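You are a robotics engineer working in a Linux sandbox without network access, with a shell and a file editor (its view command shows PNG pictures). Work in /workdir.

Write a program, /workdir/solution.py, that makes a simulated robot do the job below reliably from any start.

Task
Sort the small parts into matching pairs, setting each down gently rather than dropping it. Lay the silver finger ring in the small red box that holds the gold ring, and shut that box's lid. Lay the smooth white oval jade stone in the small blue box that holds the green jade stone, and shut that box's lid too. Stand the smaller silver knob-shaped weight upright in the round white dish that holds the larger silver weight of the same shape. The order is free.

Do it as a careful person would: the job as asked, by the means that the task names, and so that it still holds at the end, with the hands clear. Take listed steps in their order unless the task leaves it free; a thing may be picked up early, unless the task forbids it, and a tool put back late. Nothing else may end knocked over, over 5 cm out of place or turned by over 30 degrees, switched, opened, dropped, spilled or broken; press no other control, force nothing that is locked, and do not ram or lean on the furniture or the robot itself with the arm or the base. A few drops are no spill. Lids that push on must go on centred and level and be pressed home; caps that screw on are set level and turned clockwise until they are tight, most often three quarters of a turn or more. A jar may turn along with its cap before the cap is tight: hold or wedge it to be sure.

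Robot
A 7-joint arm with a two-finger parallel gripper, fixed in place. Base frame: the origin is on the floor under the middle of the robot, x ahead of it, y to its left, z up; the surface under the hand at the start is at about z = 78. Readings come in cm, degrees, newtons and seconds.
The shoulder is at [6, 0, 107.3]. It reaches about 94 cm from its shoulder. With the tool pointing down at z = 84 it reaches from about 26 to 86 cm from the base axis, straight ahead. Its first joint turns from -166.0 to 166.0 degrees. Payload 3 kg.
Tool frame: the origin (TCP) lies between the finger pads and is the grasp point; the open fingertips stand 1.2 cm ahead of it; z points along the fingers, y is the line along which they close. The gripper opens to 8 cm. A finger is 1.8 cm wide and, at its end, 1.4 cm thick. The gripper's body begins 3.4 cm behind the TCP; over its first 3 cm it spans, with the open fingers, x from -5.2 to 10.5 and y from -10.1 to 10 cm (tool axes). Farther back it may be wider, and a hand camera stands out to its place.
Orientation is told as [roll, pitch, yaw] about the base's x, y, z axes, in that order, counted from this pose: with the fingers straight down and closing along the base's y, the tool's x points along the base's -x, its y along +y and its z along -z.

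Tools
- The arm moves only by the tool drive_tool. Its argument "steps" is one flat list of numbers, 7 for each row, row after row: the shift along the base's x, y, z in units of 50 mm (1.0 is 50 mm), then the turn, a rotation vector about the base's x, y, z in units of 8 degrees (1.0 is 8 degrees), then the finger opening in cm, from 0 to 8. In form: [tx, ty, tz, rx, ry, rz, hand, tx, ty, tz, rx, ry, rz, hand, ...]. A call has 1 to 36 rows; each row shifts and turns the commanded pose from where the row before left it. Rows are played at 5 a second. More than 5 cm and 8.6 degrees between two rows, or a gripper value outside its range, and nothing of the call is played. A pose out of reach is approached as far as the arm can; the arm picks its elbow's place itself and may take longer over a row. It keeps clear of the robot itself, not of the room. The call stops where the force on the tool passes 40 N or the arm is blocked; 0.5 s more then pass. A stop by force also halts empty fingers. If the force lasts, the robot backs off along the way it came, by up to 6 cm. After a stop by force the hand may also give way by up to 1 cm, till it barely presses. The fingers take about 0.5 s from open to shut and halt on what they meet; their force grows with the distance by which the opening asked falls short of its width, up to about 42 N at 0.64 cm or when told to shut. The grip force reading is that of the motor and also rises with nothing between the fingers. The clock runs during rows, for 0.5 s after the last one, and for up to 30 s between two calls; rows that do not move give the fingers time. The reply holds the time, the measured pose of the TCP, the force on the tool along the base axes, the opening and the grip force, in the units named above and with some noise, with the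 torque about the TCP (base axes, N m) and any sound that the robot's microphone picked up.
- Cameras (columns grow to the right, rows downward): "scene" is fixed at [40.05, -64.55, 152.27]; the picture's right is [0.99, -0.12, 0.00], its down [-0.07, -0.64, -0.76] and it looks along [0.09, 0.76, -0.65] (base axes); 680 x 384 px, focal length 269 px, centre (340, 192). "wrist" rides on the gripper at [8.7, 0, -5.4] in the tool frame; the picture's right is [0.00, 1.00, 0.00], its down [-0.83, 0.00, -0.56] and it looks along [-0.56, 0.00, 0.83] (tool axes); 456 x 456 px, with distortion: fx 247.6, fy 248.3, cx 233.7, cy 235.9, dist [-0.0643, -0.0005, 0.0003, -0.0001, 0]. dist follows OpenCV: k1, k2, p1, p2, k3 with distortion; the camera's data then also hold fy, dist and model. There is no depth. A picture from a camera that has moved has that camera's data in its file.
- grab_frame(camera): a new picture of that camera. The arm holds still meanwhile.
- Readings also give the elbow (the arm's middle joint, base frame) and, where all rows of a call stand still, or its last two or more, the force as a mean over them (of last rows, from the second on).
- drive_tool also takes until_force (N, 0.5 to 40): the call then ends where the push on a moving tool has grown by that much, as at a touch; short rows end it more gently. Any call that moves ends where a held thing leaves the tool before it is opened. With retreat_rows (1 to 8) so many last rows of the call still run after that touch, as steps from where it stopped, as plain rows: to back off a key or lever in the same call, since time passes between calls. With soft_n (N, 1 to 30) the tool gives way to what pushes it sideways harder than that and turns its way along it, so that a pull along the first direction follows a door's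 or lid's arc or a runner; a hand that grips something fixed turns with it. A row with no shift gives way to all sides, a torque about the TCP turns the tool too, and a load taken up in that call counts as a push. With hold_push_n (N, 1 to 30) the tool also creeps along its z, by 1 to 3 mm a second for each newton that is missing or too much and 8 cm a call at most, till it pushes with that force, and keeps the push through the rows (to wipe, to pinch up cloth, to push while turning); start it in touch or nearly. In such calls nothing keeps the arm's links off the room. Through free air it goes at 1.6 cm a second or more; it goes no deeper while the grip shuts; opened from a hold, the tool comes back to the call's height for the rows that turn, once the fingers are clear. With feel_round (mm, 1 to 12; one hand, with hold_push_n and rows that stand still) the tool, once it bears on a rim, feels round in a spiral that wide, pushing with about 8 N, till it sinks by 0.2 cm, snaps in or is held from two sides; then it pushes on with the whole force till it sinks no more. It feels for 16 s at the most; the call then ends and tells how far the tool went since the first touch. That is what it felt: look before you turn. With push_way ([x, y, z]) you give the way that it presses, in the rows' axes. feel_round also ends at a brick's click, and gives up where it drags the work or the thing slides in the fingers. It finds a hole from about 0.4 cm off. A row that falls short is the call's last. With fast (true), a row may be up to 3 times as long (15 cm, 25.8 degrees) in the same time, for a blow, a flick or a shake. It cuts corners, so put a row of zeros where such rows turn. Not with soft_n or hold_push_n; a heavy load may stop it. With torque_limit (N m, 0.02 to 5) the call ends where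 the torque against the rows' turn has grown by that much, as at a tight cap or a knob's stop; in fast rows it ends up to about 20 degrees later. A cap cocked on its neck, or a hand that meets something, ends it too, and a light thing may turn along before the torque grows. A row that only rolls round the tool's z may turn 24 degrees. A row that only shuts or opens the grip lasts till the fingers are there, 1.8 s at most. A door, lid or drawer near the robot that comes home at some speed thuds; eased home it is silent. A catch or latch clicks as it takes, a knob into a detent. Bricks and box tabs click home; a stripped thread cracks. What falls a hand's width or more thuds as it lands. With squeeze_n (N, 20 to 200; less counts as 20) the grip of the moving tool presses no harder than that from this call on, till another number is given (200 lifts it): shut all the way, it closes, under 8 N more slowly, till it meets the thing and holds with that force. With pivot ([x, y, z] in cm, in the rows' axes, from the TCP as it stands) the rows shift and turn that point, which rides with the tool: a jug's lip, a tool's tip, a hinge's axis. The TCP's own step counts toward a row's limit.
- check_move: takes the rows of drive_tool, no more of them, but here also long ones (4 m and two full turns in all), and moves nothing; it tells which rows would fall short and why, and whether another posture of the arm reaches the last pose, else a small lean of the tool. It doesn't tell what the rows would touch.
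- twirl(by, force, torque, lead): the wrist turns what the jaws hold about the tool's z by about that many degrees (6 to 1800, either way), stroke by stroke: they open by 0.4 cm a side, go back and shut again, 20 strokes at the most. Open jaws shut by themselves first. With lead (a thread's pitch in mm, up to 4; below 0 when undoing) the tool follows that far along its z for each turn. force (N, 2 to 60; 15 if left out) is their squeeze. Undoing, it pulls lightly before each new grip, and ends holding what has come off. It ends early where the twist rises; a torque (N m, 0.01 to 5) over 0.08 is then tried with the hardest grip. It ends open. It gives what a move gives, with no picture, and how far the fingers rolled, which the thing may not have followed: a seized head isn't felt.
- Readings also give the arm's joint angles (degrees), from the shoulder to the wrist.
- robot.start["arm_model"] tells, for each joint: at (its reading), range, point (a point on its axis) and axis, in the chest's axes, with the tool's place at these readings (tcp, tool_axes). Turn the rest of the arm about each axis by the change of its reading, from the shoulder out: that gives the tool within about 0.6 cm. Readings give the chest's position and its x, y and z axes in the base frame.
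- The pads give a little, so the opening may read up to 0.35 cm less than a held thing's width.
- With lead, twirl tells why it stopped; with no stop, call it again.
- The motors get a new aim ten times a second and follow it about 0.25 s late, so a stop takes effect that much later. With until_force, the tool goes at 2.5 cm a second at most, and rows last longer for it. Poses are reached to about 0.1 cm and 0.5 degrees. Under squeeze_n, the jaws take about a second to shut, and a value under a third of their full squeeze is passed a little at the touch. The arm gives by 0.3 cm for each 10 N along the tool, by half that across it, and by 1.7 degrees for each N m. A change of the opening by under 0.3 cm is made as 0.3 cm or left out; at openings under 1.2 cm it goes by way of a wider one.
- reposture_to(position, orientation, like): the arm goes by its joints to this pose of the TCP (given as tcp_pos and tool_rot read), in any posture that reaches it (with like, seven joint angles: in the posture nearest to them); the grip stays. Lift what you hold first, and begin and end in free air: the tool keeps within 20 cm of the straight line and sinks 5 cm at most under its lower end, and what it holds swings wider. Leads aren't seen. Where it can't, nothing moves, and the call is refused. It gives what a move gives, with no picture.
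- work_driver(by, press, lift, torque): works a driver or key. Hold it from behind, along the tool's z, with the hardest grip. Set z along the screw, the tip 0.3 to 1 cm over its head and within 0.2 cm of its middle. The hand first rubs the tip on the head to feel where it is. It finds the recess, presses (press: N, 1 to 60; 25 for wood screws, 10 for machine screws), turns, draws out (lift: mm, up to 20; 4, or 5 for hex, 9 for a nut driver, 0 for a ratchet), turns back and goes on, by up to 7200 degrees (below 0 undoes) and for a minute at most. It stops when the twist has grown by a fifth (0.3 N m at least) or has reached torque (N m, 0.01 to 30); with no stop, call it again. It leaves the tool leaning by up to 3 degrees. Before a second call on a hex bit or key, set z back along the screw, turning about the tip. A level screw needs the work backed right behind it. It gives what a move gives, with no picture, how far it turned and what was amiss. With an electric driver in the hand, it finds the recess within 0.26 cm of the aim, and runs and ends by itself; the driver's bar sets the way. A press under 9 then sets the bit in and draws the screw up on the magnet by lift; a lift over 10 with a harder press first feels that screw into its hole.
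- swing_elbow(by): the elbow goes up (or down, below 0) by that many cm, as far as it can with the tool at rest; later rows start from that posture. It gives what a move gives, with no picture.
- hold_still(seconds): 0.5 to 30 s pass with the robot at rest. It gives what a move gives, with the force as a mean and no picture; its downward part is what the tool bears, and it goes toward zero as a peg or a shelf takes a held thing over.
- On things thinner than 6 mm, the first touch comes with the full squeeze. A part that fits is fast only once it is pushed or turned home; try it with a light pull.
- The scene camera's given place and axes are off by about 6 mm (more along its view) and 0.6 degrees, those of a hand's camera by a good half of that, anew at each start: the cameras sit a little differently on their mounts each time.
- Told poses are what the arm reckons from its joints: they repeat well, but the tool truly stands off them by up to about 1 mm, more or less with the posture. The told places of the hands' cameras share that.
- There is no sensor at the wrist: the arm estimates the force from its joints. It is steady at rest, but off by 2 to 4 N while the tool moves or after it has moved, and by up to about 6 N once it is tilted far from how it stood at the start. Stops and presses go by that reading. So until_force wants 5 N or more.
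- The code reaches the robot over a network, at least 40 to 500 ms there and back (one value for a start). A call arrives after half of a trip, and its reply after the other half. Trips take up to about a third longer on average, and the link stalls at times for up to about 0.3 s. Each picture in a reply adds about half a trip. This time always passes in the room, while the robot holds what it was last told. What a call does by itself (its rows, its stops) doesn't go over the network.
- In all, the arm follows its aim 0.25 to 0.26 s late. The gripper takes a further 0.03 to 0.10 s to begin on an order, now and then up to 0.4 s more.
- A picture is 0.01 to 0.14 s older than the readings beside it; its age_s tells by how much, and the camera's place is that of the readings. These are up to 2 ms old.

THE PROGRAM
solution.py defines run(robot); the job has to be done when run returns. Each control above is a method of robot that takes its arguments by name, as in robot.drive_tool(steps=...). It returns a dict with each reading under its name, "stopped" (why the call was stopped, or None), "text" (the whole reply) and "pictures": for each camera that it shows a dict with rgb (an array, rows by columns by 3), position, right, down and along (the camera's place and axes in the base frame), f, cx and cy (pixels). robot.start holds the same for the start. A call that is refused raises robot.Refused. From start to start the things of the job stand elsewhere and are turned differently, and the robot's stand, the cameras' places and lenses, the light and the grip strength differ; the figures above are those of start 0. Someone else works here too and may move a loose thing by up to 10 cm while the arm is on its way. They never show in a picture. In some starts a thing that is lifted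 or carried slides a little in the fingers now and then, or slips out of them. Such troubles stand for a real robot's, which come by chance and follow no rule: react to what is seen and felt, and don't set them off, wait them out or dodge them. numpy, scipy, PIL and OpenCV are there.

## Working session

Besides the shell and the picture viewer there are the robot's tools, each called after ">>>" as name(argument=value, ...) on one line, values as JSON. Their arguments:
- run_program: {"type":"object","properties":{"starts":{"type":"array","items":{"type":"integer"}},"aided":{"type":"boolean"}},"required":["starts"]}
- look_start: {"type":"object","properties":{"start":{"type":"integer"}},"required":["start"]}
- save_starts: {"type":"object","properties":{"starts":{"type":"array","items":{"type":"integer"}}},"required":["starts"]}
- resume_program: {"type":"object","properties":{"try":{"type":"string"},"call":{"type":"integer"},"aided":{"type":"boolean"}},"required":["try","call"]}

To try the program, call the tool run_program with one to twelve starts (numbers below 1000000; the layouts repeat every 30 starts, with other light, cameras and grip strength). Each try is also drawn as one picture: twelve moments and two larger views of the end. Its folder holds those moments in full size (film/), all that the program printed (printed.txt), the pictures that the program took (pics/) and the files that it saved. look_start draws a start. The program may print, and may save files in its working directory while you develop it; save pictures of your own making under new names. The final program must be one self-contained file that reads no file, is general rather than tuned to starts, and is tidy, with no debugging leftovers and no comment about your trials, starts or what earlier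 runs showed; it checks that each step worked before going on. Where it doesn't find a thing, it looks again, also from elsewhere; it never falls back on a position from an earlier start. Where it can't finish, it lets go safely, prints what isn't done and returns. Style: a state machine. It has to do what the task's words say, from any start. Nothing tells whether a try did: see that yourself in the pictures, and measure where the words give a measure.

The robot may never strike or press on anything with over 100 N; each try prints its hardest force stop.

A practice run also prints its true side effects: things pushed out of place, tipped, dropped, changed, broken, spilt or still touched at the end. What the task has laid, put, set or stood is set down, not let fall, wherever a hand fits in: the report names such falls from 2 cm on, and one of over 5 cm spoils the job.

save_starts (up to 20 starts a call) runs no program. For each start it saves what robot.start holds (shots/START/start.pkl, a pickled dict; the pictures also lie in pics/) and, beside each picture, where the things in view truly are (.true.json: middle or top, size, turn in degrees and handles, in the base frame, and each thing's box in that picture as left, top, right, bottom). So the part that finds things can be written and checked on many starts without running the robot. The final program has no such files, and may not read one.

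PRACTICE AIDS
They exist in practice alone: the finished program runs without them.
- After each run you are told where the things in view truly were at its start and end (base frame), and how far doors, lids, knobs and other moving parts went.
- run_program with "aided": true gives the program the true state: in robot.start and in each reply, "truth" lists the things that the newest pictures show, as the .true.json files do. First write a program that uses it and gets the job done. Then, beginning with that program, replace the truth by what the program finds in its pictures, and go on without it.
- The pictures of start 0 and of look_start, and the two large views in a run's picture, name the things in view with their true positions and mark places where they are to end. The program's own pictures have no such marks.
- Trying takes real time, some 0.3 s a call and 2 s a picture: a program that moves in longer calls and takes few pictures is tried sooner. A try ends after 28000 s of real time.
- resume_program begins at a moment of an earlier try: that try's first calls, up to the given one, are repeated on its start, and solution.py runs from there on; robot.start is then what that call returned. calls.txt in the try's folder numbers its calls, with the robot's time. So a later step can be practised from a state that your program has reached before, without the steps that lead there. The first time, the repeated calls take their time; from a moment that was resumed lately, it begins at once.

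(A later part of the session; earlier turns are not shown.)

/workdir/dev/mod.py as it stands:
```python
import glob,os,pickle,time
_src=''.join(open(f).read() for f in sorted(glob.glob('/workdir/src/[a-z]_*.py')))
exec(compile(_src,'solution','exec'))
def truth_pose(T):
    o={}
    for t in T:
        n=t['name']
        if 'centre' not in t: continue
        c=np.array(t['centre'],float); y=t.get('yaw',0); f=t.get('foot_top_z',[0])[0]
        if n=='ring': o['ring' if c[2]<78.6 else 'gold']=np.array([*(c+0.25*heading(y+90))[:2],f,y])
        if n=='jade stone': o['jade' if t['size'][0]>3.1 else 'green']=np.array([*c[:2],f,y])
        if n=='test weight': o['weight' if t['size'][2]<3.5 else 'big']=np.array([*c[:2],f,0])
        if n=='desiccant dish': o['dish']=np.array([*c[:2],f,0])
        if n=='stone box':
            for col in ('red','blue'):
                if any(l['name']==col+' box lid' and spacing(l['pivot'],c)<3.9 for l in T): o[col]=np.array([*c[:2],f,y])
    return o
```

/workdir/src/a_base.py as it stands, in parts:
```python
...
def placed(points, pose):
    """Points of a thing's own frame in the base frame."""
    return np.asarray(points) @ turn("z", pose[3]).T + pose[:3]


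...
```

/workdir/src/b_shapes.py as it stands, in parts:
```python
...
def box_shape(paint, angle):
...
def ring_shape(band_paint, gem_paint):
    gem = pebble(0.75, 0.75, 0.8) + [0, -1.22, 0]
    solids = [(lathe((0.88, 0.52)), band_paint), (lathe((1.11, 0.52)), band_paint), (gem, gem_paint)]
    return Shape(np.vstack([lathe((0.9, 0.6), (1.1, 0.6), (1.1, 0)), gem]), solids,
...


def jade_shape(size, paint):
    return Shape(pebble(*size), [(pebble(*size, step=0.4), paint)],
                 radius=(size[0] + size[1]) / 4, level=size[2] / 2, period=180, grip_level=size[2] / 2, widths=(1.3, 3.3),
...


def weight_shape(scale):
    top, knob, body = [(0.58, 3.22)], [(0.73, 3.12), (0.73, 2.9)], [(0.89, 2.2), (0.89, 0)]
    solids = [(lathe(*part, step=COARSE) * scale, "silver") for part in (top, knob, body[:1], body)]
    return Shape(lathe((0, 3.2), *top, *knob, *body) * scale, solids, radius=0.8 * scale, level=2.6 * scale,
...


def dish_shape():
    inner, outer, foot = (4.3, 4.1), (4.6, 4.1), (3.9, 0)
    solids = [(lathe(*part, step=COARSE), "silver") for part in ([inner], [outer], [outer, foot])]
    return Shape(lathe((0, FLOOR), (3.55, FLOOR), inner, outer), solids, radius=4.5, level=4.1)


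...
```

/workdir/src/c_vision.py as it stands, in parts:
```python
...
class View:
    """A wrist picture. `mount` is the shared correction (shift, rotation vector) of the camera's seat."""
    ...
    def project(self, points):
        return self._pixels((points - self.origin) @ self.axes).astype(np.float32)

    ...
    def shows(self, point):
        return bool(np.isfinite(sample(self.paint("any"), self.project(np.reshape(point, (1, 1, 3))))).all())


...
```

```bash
        fine = (self.on_bench(spots)[:, 1] > -1) & (spacing(spots, SHOULDER) < 93)
        for other in self.holders + self.parts:
            if other is not thing and other.pose is not None:
                fine &= spacing(spots, other.pose) > other.shape.radius
        return fine

    def find(self, thing, views, near=None, within=16):
        """Searches the pictures for the thing, anywhere or close to a point."""
        def allowed(spots):
            return self._may_lie(thing, spots) & (True if near is None else spacing(spots, near) < within)

        finds = [(score / shape.least, pose, shape) for shape in thing.shapes[:2]
                 for score, pose in search(shape, views, thing.foot, allowed) if allowed(pose[None])[0]]
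        return self._accept(thing, finds)

    def _accept(self, thing, finds):
        merit, pose, shape = max(finds, key=lambda find: find[0], default=(0, None, None))
        if merit >= 1:
            thing.pose, thing.shape = pose, shape
        return merit >= 1

    def follow(self, thing, views):
        """Updates the thing's pose from the newest of the pictures, and the others if it has not moved."""
        before, finds = thing.pose, []
        for shape in thing.shapes:
            score, pose = fit(shape, views[-1:], before, 1.2, 30)
            finds.append((score / shape.least, pose, shape))
        if not (self._accept(thing, finds) or self.find(thing, views[-1:], near=before)):
            return False
        if len(views) > 1 and spacing(thing.pose, before) < 0.5:
            thing.pose = fit(thing.shape, views, thing.pose, 0.2, 0, free_height=thing in self.parts)[1]
        return True

    def find_inside(self, thing, holder, views):
        """Searches the holder's floor for the thing."""
        shape = thing.shapes[0]
        score, pose = fit(shape, views, holder.pose + [0, 0, FLOOR, 0], 2.3)
        return self._accept(thing, [(score / shape.least, pose, shape)])


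E
cat > src/f_plan.py <<'E'
# ---------------------------------------------------------------- planning

# Clearances that are tried, and what it costs to go without each.
FINGER_MARGINS, FINGER_COSTS = np.array([0.1, 0.2, 0.3, 0.5, 0.8]), np.array([np.inf, 3, 1.5, 0.7, 0.3])
BODY_MARGINS, BODY_COSTS = np.array([0.8, 1.6, 2.8, 5.2]), np.array([np.inf, 4, 1.5, 0.5])
CRUISE = TABLE + 15          # the tool's height on its way, clear of the open lids
CLOSE_LOOK = 5.0             # the last picture is taken this far above a goal
TIP_GAP = 0.13               # between the fingertips and the ground in a grasp
LEANS = (0, 5, 10, 15, 20, 25, -10, -20, -30, -40)


class Relief:
    """Height maps of a cloud of points, one for each margin by which it is grown sideways."""

    def __init__(self, points, cell, margins):
        self.cell, self.corner = cell, points[:, :2].min(0) - margins[-1] - 1
        cells = np.round((points[:, :2] - self.corner) / cell).astype(int)
        top = np.full(cells.max(0) + int((margins[-1] + 1) / cell), TABLE, np.float32)
        np.maximum.at(top, tuple(cells.T), points[:, 2].astype(np.float32))
        self.maps = np.stack([cv2.dilate(top, disk(margin / cell)) for margin in margins], -1)

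    def lowest(self, underside, positions, yaw):
        """Per position and margin, the lowest tool height at which `underside` stays above the map."""
        spots = np.asarray(positions)[:, None, :2] + (underside @ turn("z", yaw).T)[:, :2]
        cells = np.clip(np.round((spots - self.corner) / self.cell).astype(int), 0, np.array(self.maps.shape[:2]) - 1)
        return (self.maps[cells[..., 0], cells[..., 1]] - underside[:, 2:].astype(np.float32)).max(1)


def underside(points, lean, cell):
    """The lowest of the tool-frame points in each cell of the ground, with the tool at yaw 0."""
    points = points @ tool_axes(0, lean).T
    cells = np.floor(points[:, :2] / cell).astype(int) @ [1, 1000]
    order = np.lexsort((points[:, 2] - 0.01 * np.abs(points[:, :2]).sum(1), cells))
    return points[order[np.unique(cells[order], return_index=True)[1]]]


@functools.lru_cache(maxsize=None)
def body_underside(lean):
    return underside(HAND_BODY, lean, 1.0)


@functools.lru_cache(maxsize=None)
def finger_underside(lean, opening):
    return underside(np.vstack(fingers(opening, 0.15)), lean, 0.25)


def tip_depth(lean):
    """How far the fingertips' lowest edge lies below the TCP."""
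    return 1.2 * np.cos(np.radians(lean)) + 0.9 * abs(np.sin(np.radians(lean)))


@dataclass(order=True)
class Plan:
    cost: float
    pose: np.ndarray = field(compare=False)
    opening: float = field(compare=False, default=0.0)


class Planner:
    """Chooses tool poses and routes among the given obstacle points, for a tool that is now at `start`."""

    def __init__(self, points, start):
        points = np.vstack([points, [*start[:2], TABLE]])
        self.start = start
        self.fine, self.coarse = Relief(points, 0.1, FINGER_MARGINS), Relief(points, 0.4, BODY_MARGINS)

    def hand_cost(self, poses):
        """Cost of the posture and of the hand's body being close to things, for equally turned poses."""
        lowest = self.coarse.lowest(body_underside(round(poses[0, 4])), poses, poses[0, 3])
        tight = poses[:, 2:3] < lowest + 0.8 * np.minimum(BODY_MARGINS, 2)
        effort = 0.003 * abs(poses[0, 3] - self.start[3]) + 0.05 * abs(poses[0, 4])
        return strain(poses) + np.where(tight, BODY_COSTS, 0).sum(1) + effort

    def finger_cost(self, poses, opening):
        lowest = self.fine.lowest(finger_underside(round(poses[0, 4]), round(opening, 1)), poses, poses[0, 3])
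        return np.where(poses[:, 2:3] < lowest, FINGER_COSTS, 0).sum(1)

    def grasp(self, part, lean):
        """The best grasp of the part at this lean."""
        best, shape = Plan(np.inf, None), part.shape
        sin, cos = np.sin(np.radians(lean)), np.cos(np.radians(lean))
        ahead, aside = lattice([0, -0.3, 0.3], [0, -0.15, 0.15]).T
        # How far toward the fingertips the part lies, given that these must stay above the ground.
        depth = np.maximum(0.55, (ahead * sin + TIP_GAP + tip_depth(lean) - shape.grip_level) / cos)
        offsets = np.column_stack([ahead * cos + depth * sin, aside, ahead * sin - depth * cos])
        off_centre = 1.5 * np.abs(ahead) + 2 * np.abs(aside) + 12 * np.maximum(depth - 1.02, 0)
        for angle, awkwardness in shape.grip_turns:
            base = tool_pose(part.pose[:3] + shape.grip_level * UP, part.pose[3] + angle, lean)
            poses = base - np.pad(offsets @ turn("z", base[3]).T, ((0, 0), (0, 2)))
            costs = awkwardness + off_centre + self.hand_cost(poses)
            width = 2 * np.abs(shape.surface @ heading(angle + 90)).max()
            for spare in (0.5, 0.7, 1.1, 1.8) if costs.min() < best.cost else ():
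                total = costs + self.finger_cost(poses, width + spare)
                best = min(best, Plan(total.min(), poses[total.argmin()], round(width + spare, 1)))
        return best

    def release(self, holder, load, lean, level):
        """The best pose for letting go of `load` in the holder; `level` asks that it stands on the floor."""
        best, width = Plan(np.inf, None), np.ptp(load[:, 1])
        part, hand = underside(load, lean, 0.25), finger_underside(lean, round(width + 0.45, 1))
        resting = holder.pose[2] + FLOOR - part[:, 2].min()
        ticks = np.arange(-2.4, 2.41, 0.15)
        spots = placed(lattice(ticks, ticks, [0]), holder.pose)
        for angle in np.arange(0, 360, 7.5):
            poses = np.tile(tool_pose(raised(holder.pose, resting), holder.pose[3] + angle, lean), (len(spots), 1))
            poses[:, :2] = spots[:, :2] - (part.mean(0) @ turn("z", poses[0, 3]).T)[:2]
            if self.hand_cost(poses[::61] + [0, 0, 1.2, 0, 0]).min() >= best.cost:
                continue
            alone = self.fine.lowest(part, poses, poses[0, 3])
            fits = alone[:, 0] < resting + (0.05 if level else 1.0)
            if not fits.any():
                continue
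            poses, alone = poses[fits], alone[fits]
            heights = np.maximum(alone, self.fine.lowest(hand, poses, poses[0, 3]))
            drops = heights - resting
            costs = np.append(np.cumsum(FINGER_COSTS[:0:-1])[::-1], 0) + 3 * drops + 2 * (alone[:, :1] - resting)
            costs[drops > (0.05 if level else 1.25)] = np.inf
            poses[:, 2] = heights[np.arange(len(poses)), costs.argmin(1)] + 0.15
            total = costs.min(1) + self.hand_cost(poses) + 0.05 * spacing(poses, holder.pose)
            best = min(best, Plan(total.min(), poses[total.argmin()]))
        return best

    def lid_push(self, box):
        """The best pose for the shut fingers to start pushing the box's lid from."""
        best = Plan(np.inf, None)
        for angle, lean in itertools.product(range(0, 360, 15), (0, 10, 20, -10, -20)):
            path = lid_path(box, tool_pose(box.pose, box.pose[3] + angle, lean))
            facing = 1 - np.sin(np.radians(angle))
            cost = self.hand_cost(path[:1])[0] + self.finger_cost(path[:1], 0)[0] + strain(path).max() + 0.6 * facing
            best = min(best, Plan(cost + (self.hand_cost(path).max() > 1e9) * 5, path[0]))
        return best

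    def vantage(self, point, used):
        """A pose for looking down on the point, with the camera away from the places `used` before."""
        best = Plan(np.inf, None)
        for yaw, lean, offset in itertools.product(range(0, 360, 15), (0, -15, 15), (3, 7, 12)):
            camera = raised(point, CRUISE)[:3] - offset * heading(yaw)
            pose = tool_pose(raised(camera - tool_axes(yaw, lean) @ CAMERA_SEAT, CRUISE), yaw, lean)
            stale = sum(max(0, 9 - spacing(camera, other)) for other in used)
            best = min(best, Plan(self.hand_cost(pose[None])[0] + 0.15 * offset + stale, pose))
        return best

    def route(self, goal):
        """The poses to go through from the start to the goal, both at about cruising height."""
        start, best = self.start, (np.inf, None)
        middle = (start + goal) / 2
        inward = np.append(heading(azimuth(middle)), [0, 0])
        spots = [start, goal] + [end - pull * inward for end in (start, middle, goal) for pull in (8, 18)]
        routes = [[goal]] + [[np.append(spot[:3], start[3:]), np.append(spot[:3], goal[3:]), goal] for spot in spots]
        for stops in routes:
            ends = [start, *stops]
            poses = np.vstack([between(a, b, 3, 12) for a, b in zip(ends, ends[1:])])
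            lowest = np.vstack([self.coarse.lowest(body_underside(5 * round(pose[4] / 5)), [pose], pose[3])
                                for pose in poses])
            tight = np.where(poses[:, 2:3] < lowest + 0.6, np.minimum(BODY_COSTS, 100), 0).sum(1)
            cost = tight.max() + 0.2 * tight.sum() + strain(poses).max() + 0.05 * len(poses)
            best = min(best, (cost, stops), key=lambda option: option[0])
        if best[0] > 100:
            raise Setback("there is no free way")
        return best[1]


def lid_path(box, tool):
    """Poses, turned like `tool`, that lead the shut fingertips along the arc of the lid's back."""
    corners = block((-0.9, 0.9), (-1.4, 1.4), (1.2, 1.2), COARSE) @ tool_axes(tool[3] - box.pose[3], tool[4]).T
    leading = corners[np.argmin(corners[:, 1] + corners[:, 2])] * [0, 1, 1]
    arc = [turn("x", -angle) @ [0, -6.0, LID_TOP] + HINGE for angle in span(min(box.shape.tilt, 90), 4, 5)]
    behind = turn("x", -box.shape.tilt) @ [0, -8.6, 0.95] + HINGE
    start = [0, behind[1] + 0.9, arc[0][2]] if box.shape.tilt > 75 else arc[0] + UP
    positions = placed(np.array([start, *arc]) - leading, box.pose)
    return np.column_stack([positions, np.tile(tool[3:], (len(positions), 1))])


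E
cat > src/g_job.py <<'E'
# ---------------------------------------------------------------- the job

MAX_SETBACKS = 6      # for each pairing


class Sorter:
    """The state machine. Each state is a method that returns the next state, or None at the end."""

    def __init__(self, robot):
        self.arm, self.scene = Arm(robot), Scene()
        self.job = None              # the pairing at hand
        self.grasp = None            # the tool pose at which the held part was taken
        self.clutter = np.empty((0, 3))

    def run(self):
        state = self.survey
        while state:
            try:
                state = state()
            except Setback as setback:
                print(f"{state.__name__}: {setback}")
                state = self.after_setback(state)

    def after_setback(self, state):
        if state == self.finish:
            return None
        if self.job is None:
            return self.finish
        self.job.setbacks += 1
        return self.recover if self.job.setbacks < MAX_SETBACKS + 3 else self.finish

    # ------------------------------------------------------------ states

    def survey(self):
        """Finds the bench, then looks it over from its edge and from above."""
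        arm, scene = self.arm, self.scene
        bearing, views = azimuth(arm.pose), []
        arm.move(np.array([*raised(SHOULDER, arm.pose[2]) + 29 * heading(bearing), *arm.pose[3:]]))
        for yaw in np.clip(bearing, -65, 65) + np.array([35, 0, -35]):
            arm.move(tool_pose(raised(SHOULDER, TABLE + 34) + 29 * heading(yaw), yaw, 5))
            arm.lift_elbow()
            views.append(arm.look())
        scene.edge = bench_edge(views)
        front = self.look_along_edge(-22)
        calibrate(views + front, arm.mount)
        if not all([scene.find(holder, front) for holder in scene.holders]):
            front = self.look_along_edge(-66)
            for holder in scene.holders:
                scene.find(holder, front)
        scene.note_fixtures(front)
        above = self.look_from_above(16, 0)
        calibrate(views + front + above, arm.mount)
        self.take_stock(above)
        return self.choose

    def choose(self):
        """Takes up the pairing that is easiest now; shutting a lid often clears the way for another."""
        jobs = [job for job in self.scene.pairings if not job.done and job.setbacks < MAX_SETBACKS]
        if not jobs:
            return self.finish
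        self.job = min(jobs, key=lambda job: (not job.inside, self.difficulty(job) + 4 * job.setbacks))
        if self.job.holder.pose is None or (self.job.part.pose is None and not self.job.inside):
            return self.seek
        return self.shut if self.job.inside else self.pick

    def seek(self):
        """Looks the bench over again, from other places each time."""
        depth, yaw = ((20, 35), (10, -35), (24, 0))[self.job.setbacks % 3]
        self.take_stock(self.look_from_above(depth, yaw))
        for thing in (self.job.holder, self.job.part):
            if thing.pose is None:
                raise Setback(f"the {thing.name} is not to be seen")
        return self.choose

    def pick(self):
        arm, part = self.arm, self.job.part
        plan = self.approach(part, lambda: self.plan_pick(self.job))
        if part.shape.grip_level > 1:
            if arm.feel(plan.pose):
                raise Setback(f"the fingers met something beside the {part.name}")
        else:
            self.touch_down(plan.pose, part)
        arm.grip(0)
        if not part.shape.widths[0] < arm.width < part.shape.widths[1]:
            arm.grip(plan.opening)
            raise Setback(f"the jaws did not close on the {part.name}")
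        self.grasp = arm.pose
        arm.load, part.pose = held_points(part, arm.pose), None
        arm.rise(CRUISE)
        self.check_load()
        return self.place

    def place(self):
        arm, job = self.arm, self.job
        plan = self.approach(job.holder, lambda: self.plan_place(job, arm.load, round(self.grasp[4])))
        touched = arm.feel(plan.pose - [0, 0, 0 if job.has_lid else 0.7, 0, 0], pace=0.25)
        self.check_load()
        if touched and arm.pose[2] > plan.pose[2] + 1.0:
            raise Setback(f"the {job.part.name} met something above the {job.holder.name}")
        self.let_go()
        return self.verify

    def verify(self):
        """Looks into the holder for the part."""
        job, used = self.job, []
        for _ in range(3):
            view = self.look_at(job.holder.pose, used)
            if self.scene.follow(job.holder, [view]) and self.scene.find_inside(job.part, job.holder, [view]):
                job.inside = True
                return self.choose
        raise Setback(f"the {job.part.name} is not in the {job.holder.name}")

    def shut(self):
        """Pushes the lid over from behind and presses it until the catch clicks."""
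        arm, box = self.arm, self.job.holder
        self.job.part.pose = self.job.mate.pose = None
        plan = self.approach(box, lambda: self.planner().lid_push(box))
        path, clicks = lid_path(box, plan.pose), arm.clicks
        if arm.feel(path[0], pace=0.5):
            raise Setback(f"the fingers met something behind the {box.name}")
        arm.feel(*path[1:], force=10, pace=0.5)
        for force in (14, 22, 30):
            if arm.clicks == clicks and spacing(arm.pose, path[-1]) < 1:
                arm.feel(raised(path[-1], path[-1][2] - 2), force=force, pace=0.1)
        latched = arm.clicks > clicks
        arm.rise(CRUISE)
        arm.grip(8)
        self.locate(box, [self.look_at(box.pose, [])])
        if box.shape.tilt > 0 or not latched:
            raise Setback(f"the lid of the {box.name} is not home")
        self.job.shut = True
        return self.choose

    def recover(self):
        """Gets clear after a setback and works out what has become of the part."""
        arm, job = self.arm, self.job
        lost_at = arm.pose if arm.load is not None and arm.width < job.part.shape.widths[0] else None
        arm.rise(CRUISE)
        if lost_at is not None:
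            arm.load = None
            if job.holder.pose is not None and spacing(lost_at, job.holder.pose) < 6:
                return self.verify
            self.look_around(job.part, lost_at)
        elif arm.load is not None:
            return self.place if job.setbacks % 2 and job.holder.pose is not None else self.put_back
        return self.choose

    def put_back(self):
        """Sets the held part down where it was taken."""
        self.travel(raised(self.grasp, CRUISE))
        self.arm.feel(self.grasp - [0, 0, 0.2, 0, 0], pace=0.5)
        self.let_go()
        self.look_around(self.job.part, self.grasp)
        return self.choose

    def finish(self):
        for job in self.scene.pairings:
            if not job.inside:
                print(f"Not done: the {job.part.name} is not in the {job.holder.name}.")
            if job.has_lid and not job.shut:
                print(f"Not done: the {job.holder.name} is not shut.")
        if self.arm.load is not None:
            self.arm.feel(raised(self.arm.pose, TABLE))
            self.let_go()
        self.arm.rise(CRUISE + 4)

    # ------------------------------------------------------------ looking

    def station(self, along, depth, yaw, lean):
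        edge = self.scene.edge
        return tool_pose(placed([along, depth, 21], edge), edge[3] + 90 + yaw, lean)

    def look_along_edge(self, first):
        """Pictures from a row of places over the bench's front edge, where nothing stands."""
        stations = [self.station(along, 0, 0, 10) for along in np.arange(first, 70.0)]
        stations = [pose for pose in stations if abs(azimuth(pose)) < 113 and wrist_reach(pose)[0] < 66]
        views = []
        for pose in stations[::11]:
            self.arm.move(pose)
            self.arm.lift_elbow()
            views.append(self.arm.look())
        return views

    def look_from_above(self, depth, yaw):
        """Pictures from a row of places over the stretch of bench that the holders stand on."""
        known = [self.scene.on_bench(holder.pose)[0] for holder in self.scene.holders if holder.pose is not None]
        if not known:
            raise Setback("neither the boxes nor the dish are to be seen")
        self.arm.grip(8)
        views, planner = [], self.planner()
        for index, along in enumerate(span(max(known) + 4, min(known), 11)):
            options = [self.station(along, depth - back, yaw + 25 * (-1) ** index, -15) for back in (0, 5, 10)]
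            options = [pose for pose in options if planner.hand_cost(pose[None])[0] < 2]
            if options:
                self.travel(options[0])
                views.append(self.arm.look())
        return views

    def take_stock(self, views):
        """Searches the pictures for whatever is still missing."""
        for job in self.scene.pairings:
            if job.holder.pose is None:
                self.scene.find(job.holder, views)
        for job in self.scene.pairings:
            if job.inside:
                continue
            if job.holder.pose is not None and views:
                self.scene.find_inside(job.mate, job.holder, [min(views, key=lambda view: spacing(view.origin, job.holder.pose))])
            if job.part.pose is None:
                self.scene.find(job.part, views)

    def look_at(self, point, used):
        plan = self.planner().vantage(point[:3], used)
        if plan.pose is None:
            raise Setback("there is no place to look from")
        if self.arm.load is None:
            self.arm.rise(CRUISE)
            self.arm.grip(8)
        self.travel(plan.pose)
        view = self.arm.look()
        used.append(view.origin)
        return view

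    def look_around(self, thing, point, used=()):
        """Searches for the thing near the point, from several sides."""
        thing.pose, used = None, list(used)
        for _ in range(3):
            if self.scene.find(thing, [self.look_at(point, used)], near=point, within=20):
                return
        raise Setback(f"the {thing.name} is gone")

    def locate(self, thing, views):
        """Updates the thing's pose from the pictures; False if the arm had to go and look for it."""
        if self.scene.follow(thing, views):
            return True
        self.arm.rise(CRUISE)
        self.look_around(thing, thing.pose, [views[-1].origin])
        return False

    # ------------------------------------------------------------ planning and moving

    def planner(self, clutter=()):
        return Planner(np.vstack([self.scene.points(), np.reshape(clutter, (-1, 3))]), self.arm.pose)

    def difficulty(self, job):
        if job.inside or job.holder.pose is None or job.part.pose is None:
            return 0 if job.inside else 1000
        self.clutter = np.empty((0, 3))
        return min(self.plan_pick(job).cost, 500)

    def plan_pick(self, job):
        """The grasp that is best together with the set-down that follows from it."""
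        planner, best = self.planner(self.clutter), Plan(np.inf, None)
        grasps = sorted(planner.grasp(job.part, lean) for lean in LEANS)
        if grasps[0].pose is None and len(self.clutter):
            self.clutter = np.empty((0, 3))
            return self.plan_pick(job)
        least = None
        for grasp in grasps:
            if grasp.cost + (least or 0) - 1 < best.cost and grasp.pose is not None:
                after = self.plan_place(job, held_points(job.part, grasp.pose), round(grasp.pose[4]), planner).cost
                least = min(least or np.inf, after) if np.isfinite(after) else least
                best = min(best, Plan(grasp.cost + after, grasp.pose, grasp.opening))
        return best

    def plan_place(self, job, load, lean, planner=None):
        """A flat part may be let go of a little tilted; the weight keeps the lean it was taken with."""
        planner = planner or self.planner()
        plans = []
        for other in {lean, 0} if job.has_lid else {lean}:
            plans.append(planner.release(job.holder, load, other, level=not job.has_lid))
            plans[-1].cost += 0.1 * abs(other - lean)
        return min(plans)

    def travel(self, goal):
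        self.arm.rise(CRUISE)
        self.arm.move(*self.planner().route(goal), pace=3.0 if self.arm.load is None else 2.0)
        self.arm.lift_elbow()

    def approach(self, thing, make_plan):
        """Brings the tool to just above the planned pose, looking at the thing and planning anew on the way."""
        arm, job, views = self.arm, self.job, []
        self.clutter = np.empty((0, 3))
        for _ in range(10):
            plan = make_plan()
            if plan.pose is None:
                raise Setback(f"there is no room for the hand at the {thing.name}")
            change = plan.pose - arm.pose
            if not views or np.hypot(*change[:2]) > 1.2 or np.abs(change[3:]).max() > 11:
                self.travel(raised(plan.pose, CRUISE))
                views = []
            if arm.load is None:
                arm.grip(plan.opening)
            if views:
                arm.move(raised(plan.pose, min(plan.pose[2] + CLOSE_LOOK, CRUISE)), pace=1.5)
            if len(views) == 2:
                return plan
            views.append(arm.look())
            if not self.locate(thing, views):
                views = []
            elif thing is job.part:
                self.clutter = clutter_points(views[-1], thing)
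            elif arm.load is not None:
                self.scene.find_inside(job.mate, thing, views[:1])
        raise Setback(f"the {thing.name} does not hold still")

    def touch_down(self, goal, part):
        """Feels for the ground beside a flat part and stops just above it."""
        arm = self.arm
        arm.move(raised(goal, goal[2] + 1.8), pace=1.0)
        arm.feel(raised(goal, goal[2] - 0.8), pace=0.15)
        ground = arm.pose[2] - tip_depth(goal[4])
        if ground > max(part.pose[2], TABLE + FLOOR) + 0.3:
            raise Setback(f"the fingers met something beside the {part.name}")
        part.pose[2] = ground
        arm.move(raised(goal, arm.pose[2] + TIP_GAP))

    def check_load(self):
        if self.arm.width < self.job.part.shape.widths[0]:
            raise Setback(f"the {self.job.part.name} has slipped out")

    def let_go(self):
        self.arm.grip(self.arm.width + 0.7)
        self.arm.load = None
        self.arm.rise(CRUISE)


def held_points(part, tool):
    """The part's points in the tool frame once the jaws have shut; a jade may have turned into line by then."""
    points = (part.points() - tool[:3]) @ tool_axes(*tool[3:])
    if part.shape.period == 180:
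        in_line = placed(part.shape.surface, [*part.pose[:3], tool[3]])
        points = np.vstack([points, (in_line - tool[:3]) @ tool_axes(*tool[3:])])
    return points - [0, (points[:, 1].min() + points[:, 1].max()) / 2, 0]


def run(robot):
    Sorter(robot).run()
E
python - <<'E'
s=open('src/a_base.py').read()
s=s.replace("import itertools\n","import functools\nimport itertools\n").replace("from scipy.spatial.transform","from scipy.spatial import cKDTree\nfrom scipy.spatial.transform")
open('src/a_base.py','w').write(s)
s=open('src/b_shapes.py').read()
s=s.replace("    least: float = 0.4 ","    least: float = 0.2 ")
s=s.replace("has fallen over\n","""has fallen over
    grip_level: float = 0    # height at which the pads take it
    grip_turns: list = ()    # (the tool's yaw against the thing's, what that costs)
    widths: tuple = ()       # the jaws' opening lies between these when they hold it
""")
s=s.replace("""                 radius=1.1, level=0.4, period=360)""","""                 radius=1.1, level=0.4, period=360, grip_level=0.4, widths=(1.6, 2.8),
                 grip_turns=[(end + off, 0.03 * abs(off)) for end in (90, 270) for off in range(-24, 25, 8)])""")
s=s.replace("""level=size[2] / 2, period=180)""","""level=size[2] / 2, period=180, grip_level=size[2] / 2, widths=(1.3, 3.3),
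                 grip_turns=[(end + off, 0.04 * abs(off)) for end in (0, 180) for off in range(-30, 31, 5)])""")
s=s.replace("level=2.6 * scale)","""level=2.6 * scale,
                 grip_level=1.8, widths=(1.1, 2.2), grip_turns=[(angle, 0) for angle in range(0, 360, 10)])""")
open('src/b_shapes.py','w').write(s)
s=open('src/c_vision.py').read()
s=s.replace("def __init__(self, picture, opening, mount):","def __init__(self, picture, opening, mount, load=None):").replace("self._beside_hand(opening)","self._beside_hand(opening, load)").replace("def _beside_hand(self, opening):","def _beside_hand(self, opening, load):")
s=s.replace("for solid in (finger, finger * [1, -1, 1]):","for solid in [finger, finger * [1, -1, 1]] + ([] if load is None else [1.2 * load]):")
open('src/c_vision.py','w').write(s)
E
cat > dev/t12.py <<'E'
import sys; sys.path.insert(0,'dev')
from mod import *
np.set_printoptions(precision=2,suppress=True,linewidth=200)
ims=[];ims2=[]
for s in (14,12,19,17,1,21):
    log,T=pickle.load(open(f'runs/009_start{s}/log.pkl','rb')); m=np.zeros(6)
    V=[(n,View(p,8,m)) for n,p,r in log]; g=lambda k:[v for n,v in V if n==k]
    calibrate(g('wide')+g('front'),m); [v.apply_mount() for n,v in V]
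    sc=Scene(); t=time.time(); sc.edge=bench_edge(g('wide')); t1=time.time()-t
    ok=[sc.find(h,g('front')) for h in sc.holders]; t=time.time(); sc.note_fixtures(g('front')); print(s,sc.edge,round(t1,1),ok,[h.pose for h in sc.holders],len(sc.fixtures),round(time.time()-t,1))
    P=sc.on_bench(sc.points()); P=P[np.argsort(P[:,2])]
    im=np.zeros((260,760,3),np.uint8)
    for u in range(0,760,50): im[:,u]=50
    for v in range(0,260,50): im[259-v]=50
    col=cv2.applyColorMap(np.uint8(np.clip(P[:,2]*12,0,255))[:,None],cv2.COLORMAP_JET)[:,0]
    for p,c in zip(P,col): cv2.circle(im,(int((p[0]+50)*5),259-int(p[1]*5)),1,c.tolist(),-1)
    ims.append(im)
    if s in (1,14,17):
      tp=truth_pose(T)
      for k in ('jade','jade_low'):
        j=sc.parts[0]; j.shape=j.shapes[0]; j.pose=tp['jade']; v=g(k)[0]; sc.follow(j,[v]); C=clutter_points(v,j)
        t=np.arange(-6,6,0.05); G=(lattice(t,t,[0])+j.pose[:3]).reshape(240,240,3); im=cv2.remap(v.rgb[:,:,::-1],v.project(G),None,cv2.INTER_CUBIC)
        for p in C: im[int(round((p[0]-j.pose[0]+6)*20)),int(round((p[1]-j.pose[1]+6)*20))]=(0,0,255)
        for p in placed(lattice([-3.1,20],np.arange(-8,2.4,.05),[0]).tolist()+lattice(np.arange(-3.1,8,.05),[2.4],[0]).tolist(),[*tp['jade'][:3],tp['blue'][3]]):
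            i=np.int32(np.round((p[:2]-j.pose[:2]+6)*20))
            if (i>=0).all() and (i<240).all(): im[i[0],i[1]]=(0,255,0)
        ims2.append(cv2.resize(im,(253,253)))
cv2.imwrite('dev/v1.png',np.vstack([np.hstack(ims[i:i+2]) for i in (0,2,4)]+[np.pad(np.hstack(ims2),((0,0),(0,2),(0,0)))]))
E
python dev/t12.py
```

```text
14 [ 36.   0.  78. -90.] 0.2 [np.True_, np.True_, np.True_] [array([ 49.2 , -37.03,  78.  , -90.  ]), array([ 49.96,   1.  ,  78.  , -62.81]), array([ 49.06, -55.03,  78.  ,   0.  ])] 19017 2.5
12 [ 31.81  25.81  78.   -45.  ] 0.2 [np.True_, np.True_, np.True_] [array([ 64.33,  11.98,  78.  , -45.  ]), array([  36.88,   39.71,   78.  , -174.38]), array([77.06, -0.76, 78.  ,  0.  ])] 12039 2.6
19 [ 6.  40.5 78.   0. ] 0.2 [np.True_, np.True_, np.True_] [array([42.07, 54.3 , 78.  ,  0.  ]), array([ 4.95, 65.91, 78.  , 31.88]), array([60.09, 54.11, 78.  ,  0.  ])] 6539 1.7
17 [ 6.  40.5 78.   0. ] 0.2 [np.False_, np.True_, np.True_] [None, array([   2.27,   44.85,   78.  , -160.31]), array([54.97, 53.95, 78.  ,  0.  ])] 10743 2.0
1 [ 6.  40.5 78.   0. ] 0.2 [np.False_, np.True_, np.True_] [None, array([   2.09,   52.52,   78.  , -138.75]), array([55.18, 53.95, 78.  ,  0.  ])] 10653 2.4
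21 [ 6.  45.5 78.   0. ] 0.2 [np.False_, np.True_, np.True_] [None, array([11.36, 59.4 , 78.  , 62.81]), array([64.92, 58.91, 78.  ,  0.  ])] 6505 1.7
```

View /workdir/dev/v1.png

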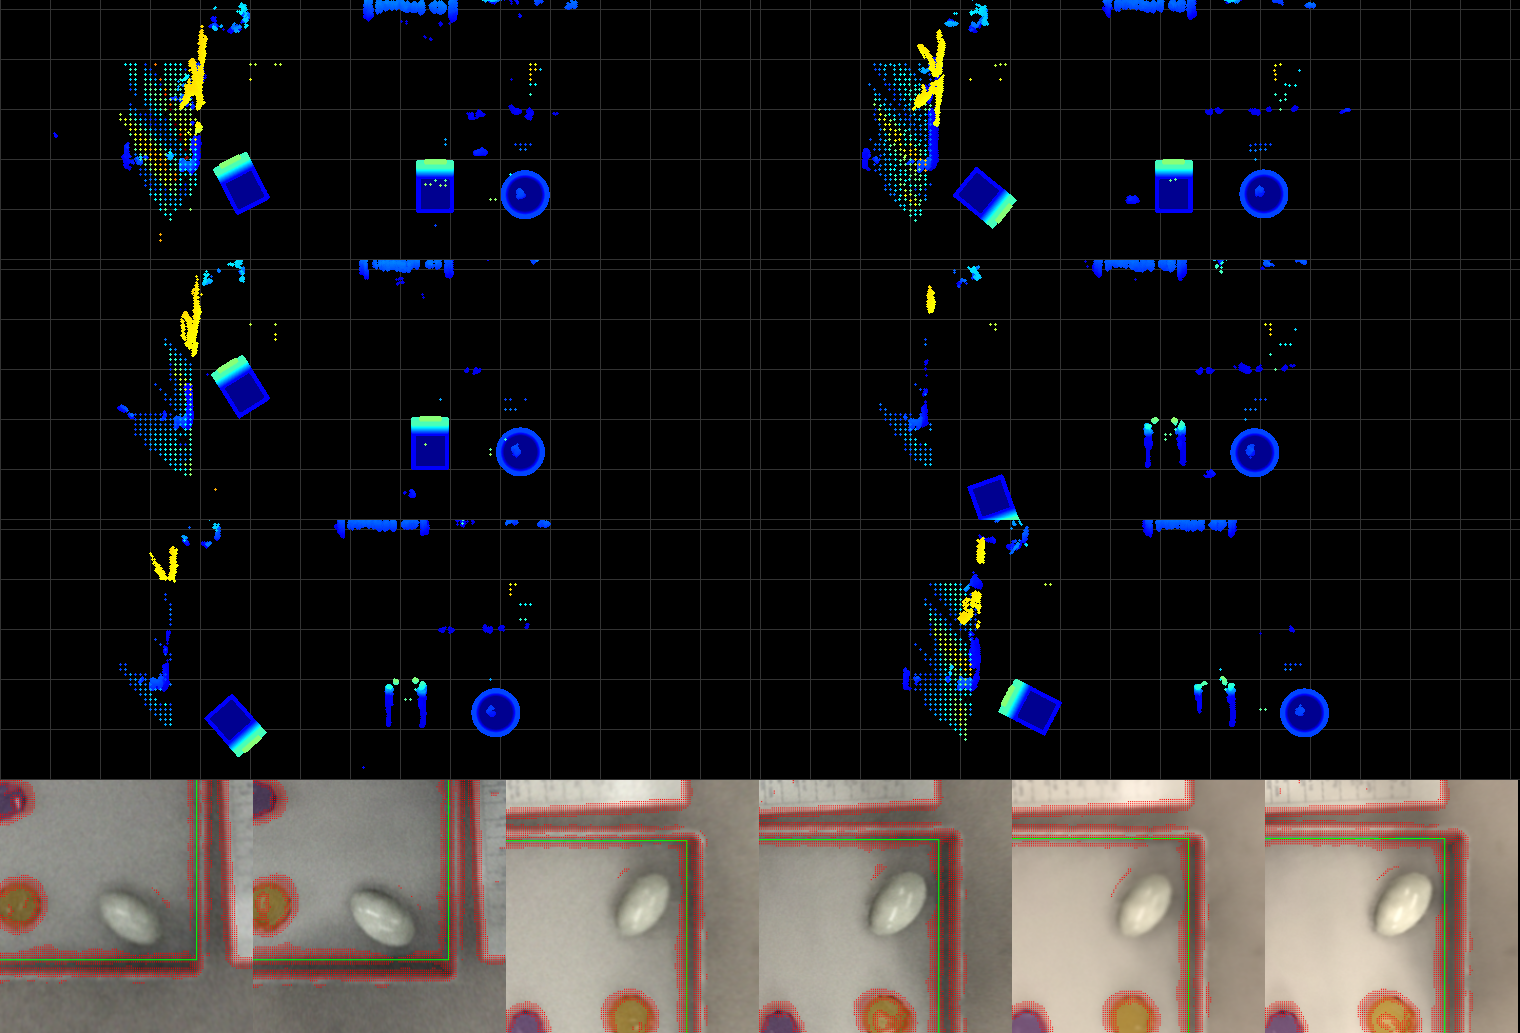

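```bash
cd /workdir && cat > dev/t13.py <<'E'
import sys; sys.path.insert(0,'dev')
from mod import *
np.set_printoptions(precision=2,suppress=True,linewidth=200)
SH={'red':box_shape('red',105),'blue':box_shape('blue',105),'dish':dish_shape(),'ring':ring_shape('silver','blue'),'weight':weight_shape(1),'jade':jade_shape((3.2,1.9,1.1),'white'),'green':jade_shape((3,2.2,1),'green'),'gold':ring_shape('gold','green')}
F={'red':lambda t:t[:,0]-t[:,1:].max(1),'blue':lambda t:t[:,2]-t[:,:2].max(1),'green':lambda t:t[:,1]-t[:,::2].max(1),'white':lambda t:np.ptp(t,axis=1),'silver':lambda t:np.ptp(t,axis=1),'gold':lambda t:t[:,1]-t[:,2]}
for k,sh in SH.items():
  for s in (1,14,17):
    log,T=pickle.load(open(f'runs/009_start{s}/log.pkl','rb')); m=np.load(f'dev/mount009_{s}.npy'); tp=truth_pose(T)
    so,pa=sh.solids[-1] if k!='weight' else sh.solids[1]; A=[]
    for n,p,r in log:
        v=View(p,8,m)
        if v.shows(tp[k][:3]) and np.linalg.norm(tp[k][:3]-v.origin)<33:
            uv=v.project(placed(so,tp[k])); h=cv2.convexHull(np.float32(uv.mean(0)+0.6*(uv-uv.mean(0))))
            mk=np.zeros((456,456),np.uint8); cv2.fillConvexPoly(mk,np.int32(h+.5),1); A.append(np.log(v.smooth[(mk>0)&v.clear]+0.05))
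    A=np.vstack(A); print(k,s,pa,np.percentile(F[pa](A),[10,25,50,75,90]),'g',np.percentile(A[:,1],[10,50,90]),'rgb',np.median(A,0))
E
python dev/t13.py
```

```text
red 1 red [0.32 0.37 0.41 0.48 0.61] g [-1.36 -0.92 -0.74] rgb [-0.43 -0.92 -0.86]
red 14 red [0.32 0.4  0.47 0.6  0.75] g [-2.27 -1.35 -0.99] rgb [-0.83 -1.35 -1.3 ]
red 17 red [0.33 0.38 0.45 0.51 0.59] g [-1.6  -1.06 -0.68] rgb [-0.55 -1.06 -1.  ]
blue 1 blue [-0.19  0.17  0.22  0.28  0.32] g [-1.62 -1.   -0.45] rgb [-1.16 -1.   -0.81]
blue 14 blue [-0.21  0.08  0.22  0.26  0.36] g [-1.72 -1.05 -0.54] rgb [-1.24 -1.05 -0.88]
blue 17 blue [-0.21  0.11  0.21  0.25  0.3 ] g [-1.64 -1.   -0.54] rgb [-1.16 -1.   -0.82]
dish 1 silver [0.03 0.04 0.04 0.06 0.07] g [-0.66 -0.21  0.24] rgb [-0.25 -0.21 -0.21]
dish 14 silver [0.05 0.06 0.06 0.07 0.08] g [-0.48 -0.09  0.19] rgb [-0.13 -0.09 -0.07]
dish 17 silver [0.03 0.04 0.05 0.06 0.07] g [-0.64 -0.19  0.25] rgb [-0.23 -0.19 -0.19]
ring 1 blue [0.11 0.25 0.39 0.53 0.62] g [-0.59 -0.37 -0.13] rgb [-0.5  -0.37  0.06]
ring 14 blue [0.3  0.46 0.61 0.68 0.74] g [-0.81 -0.58 -0.31] rgb [-0.79 -0.58  0.01]
ring 17 blue [0.28 0.3  0.34 0.37 0.38] g [-1.64 -1.25 -0.88] rgb [-1.42 -1.25 -0.96]
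weight 1 silver [0.03 0.05 0.06 0.07 0.1 ] g [-0.65 -0.3   0.11] rgb [-0.34 -0.3  -0.28]
weight 14 silver [0.06 0.07 0.08 0.09 0.1 ] g [-0.79 -0.26  0.23] rgb [-0.31 -0.26 -0.24]
weight 17 silver [0.05 0.06 0.07 0.11 0.14] g [-0.64 -0.23  0.43] rgb [-0.27 -0.23 -0.2 ]
jade 1 white [0.03 0.03 0.04 0.04 0.05] g [-0.03  0.14  0.25] rgb [0.11 0.14 0.1 ]
jade 14 white [0.03 0.04 0.04 0.05 0.05] g [0.06 0.25 0.51] rgb [0.21 0.25 0.23]
jade 17 white [0.04 0.04 0.04 0.04 0.05] g [-0.02  0.12  0.23] rgb [0.08 0.12 0.09]
green 1 green [0.08 0.15 0.2  0.23 0.25] g [-0.76 -0.2   0.23] rgb [-0.63 -0.2  -0.36]
green 14 green [0.13 0.17 0.21 0.23 0.26] g [-0.73 -0.38 -0.  ] rgb [-0.89 -0.38 -0.58]
green 17 green [0.13 0.18 0.21 0.24 0.26] g [-0.76 -0.3   0.05] rgb [-0.8  -0.3  -0.52]
gold 1 green [0.01 0.21 0.28 0.35 0.4 ] g [-1.   -0.54 -0.16] rgb [-0.92 -0.54 -0.84]
gold 14 green [0.18 0.23 0.26 0.31 0.35] g [-1.03 -0.6  -0.28] rgb [-1.   -0.6  -0.87]
gold 17 green [-0.59  0.03  0.24  0.31  0.36] g [-0.89 -0.53 -0.24] rgb [-0.68 -0.53 -0.75]
```

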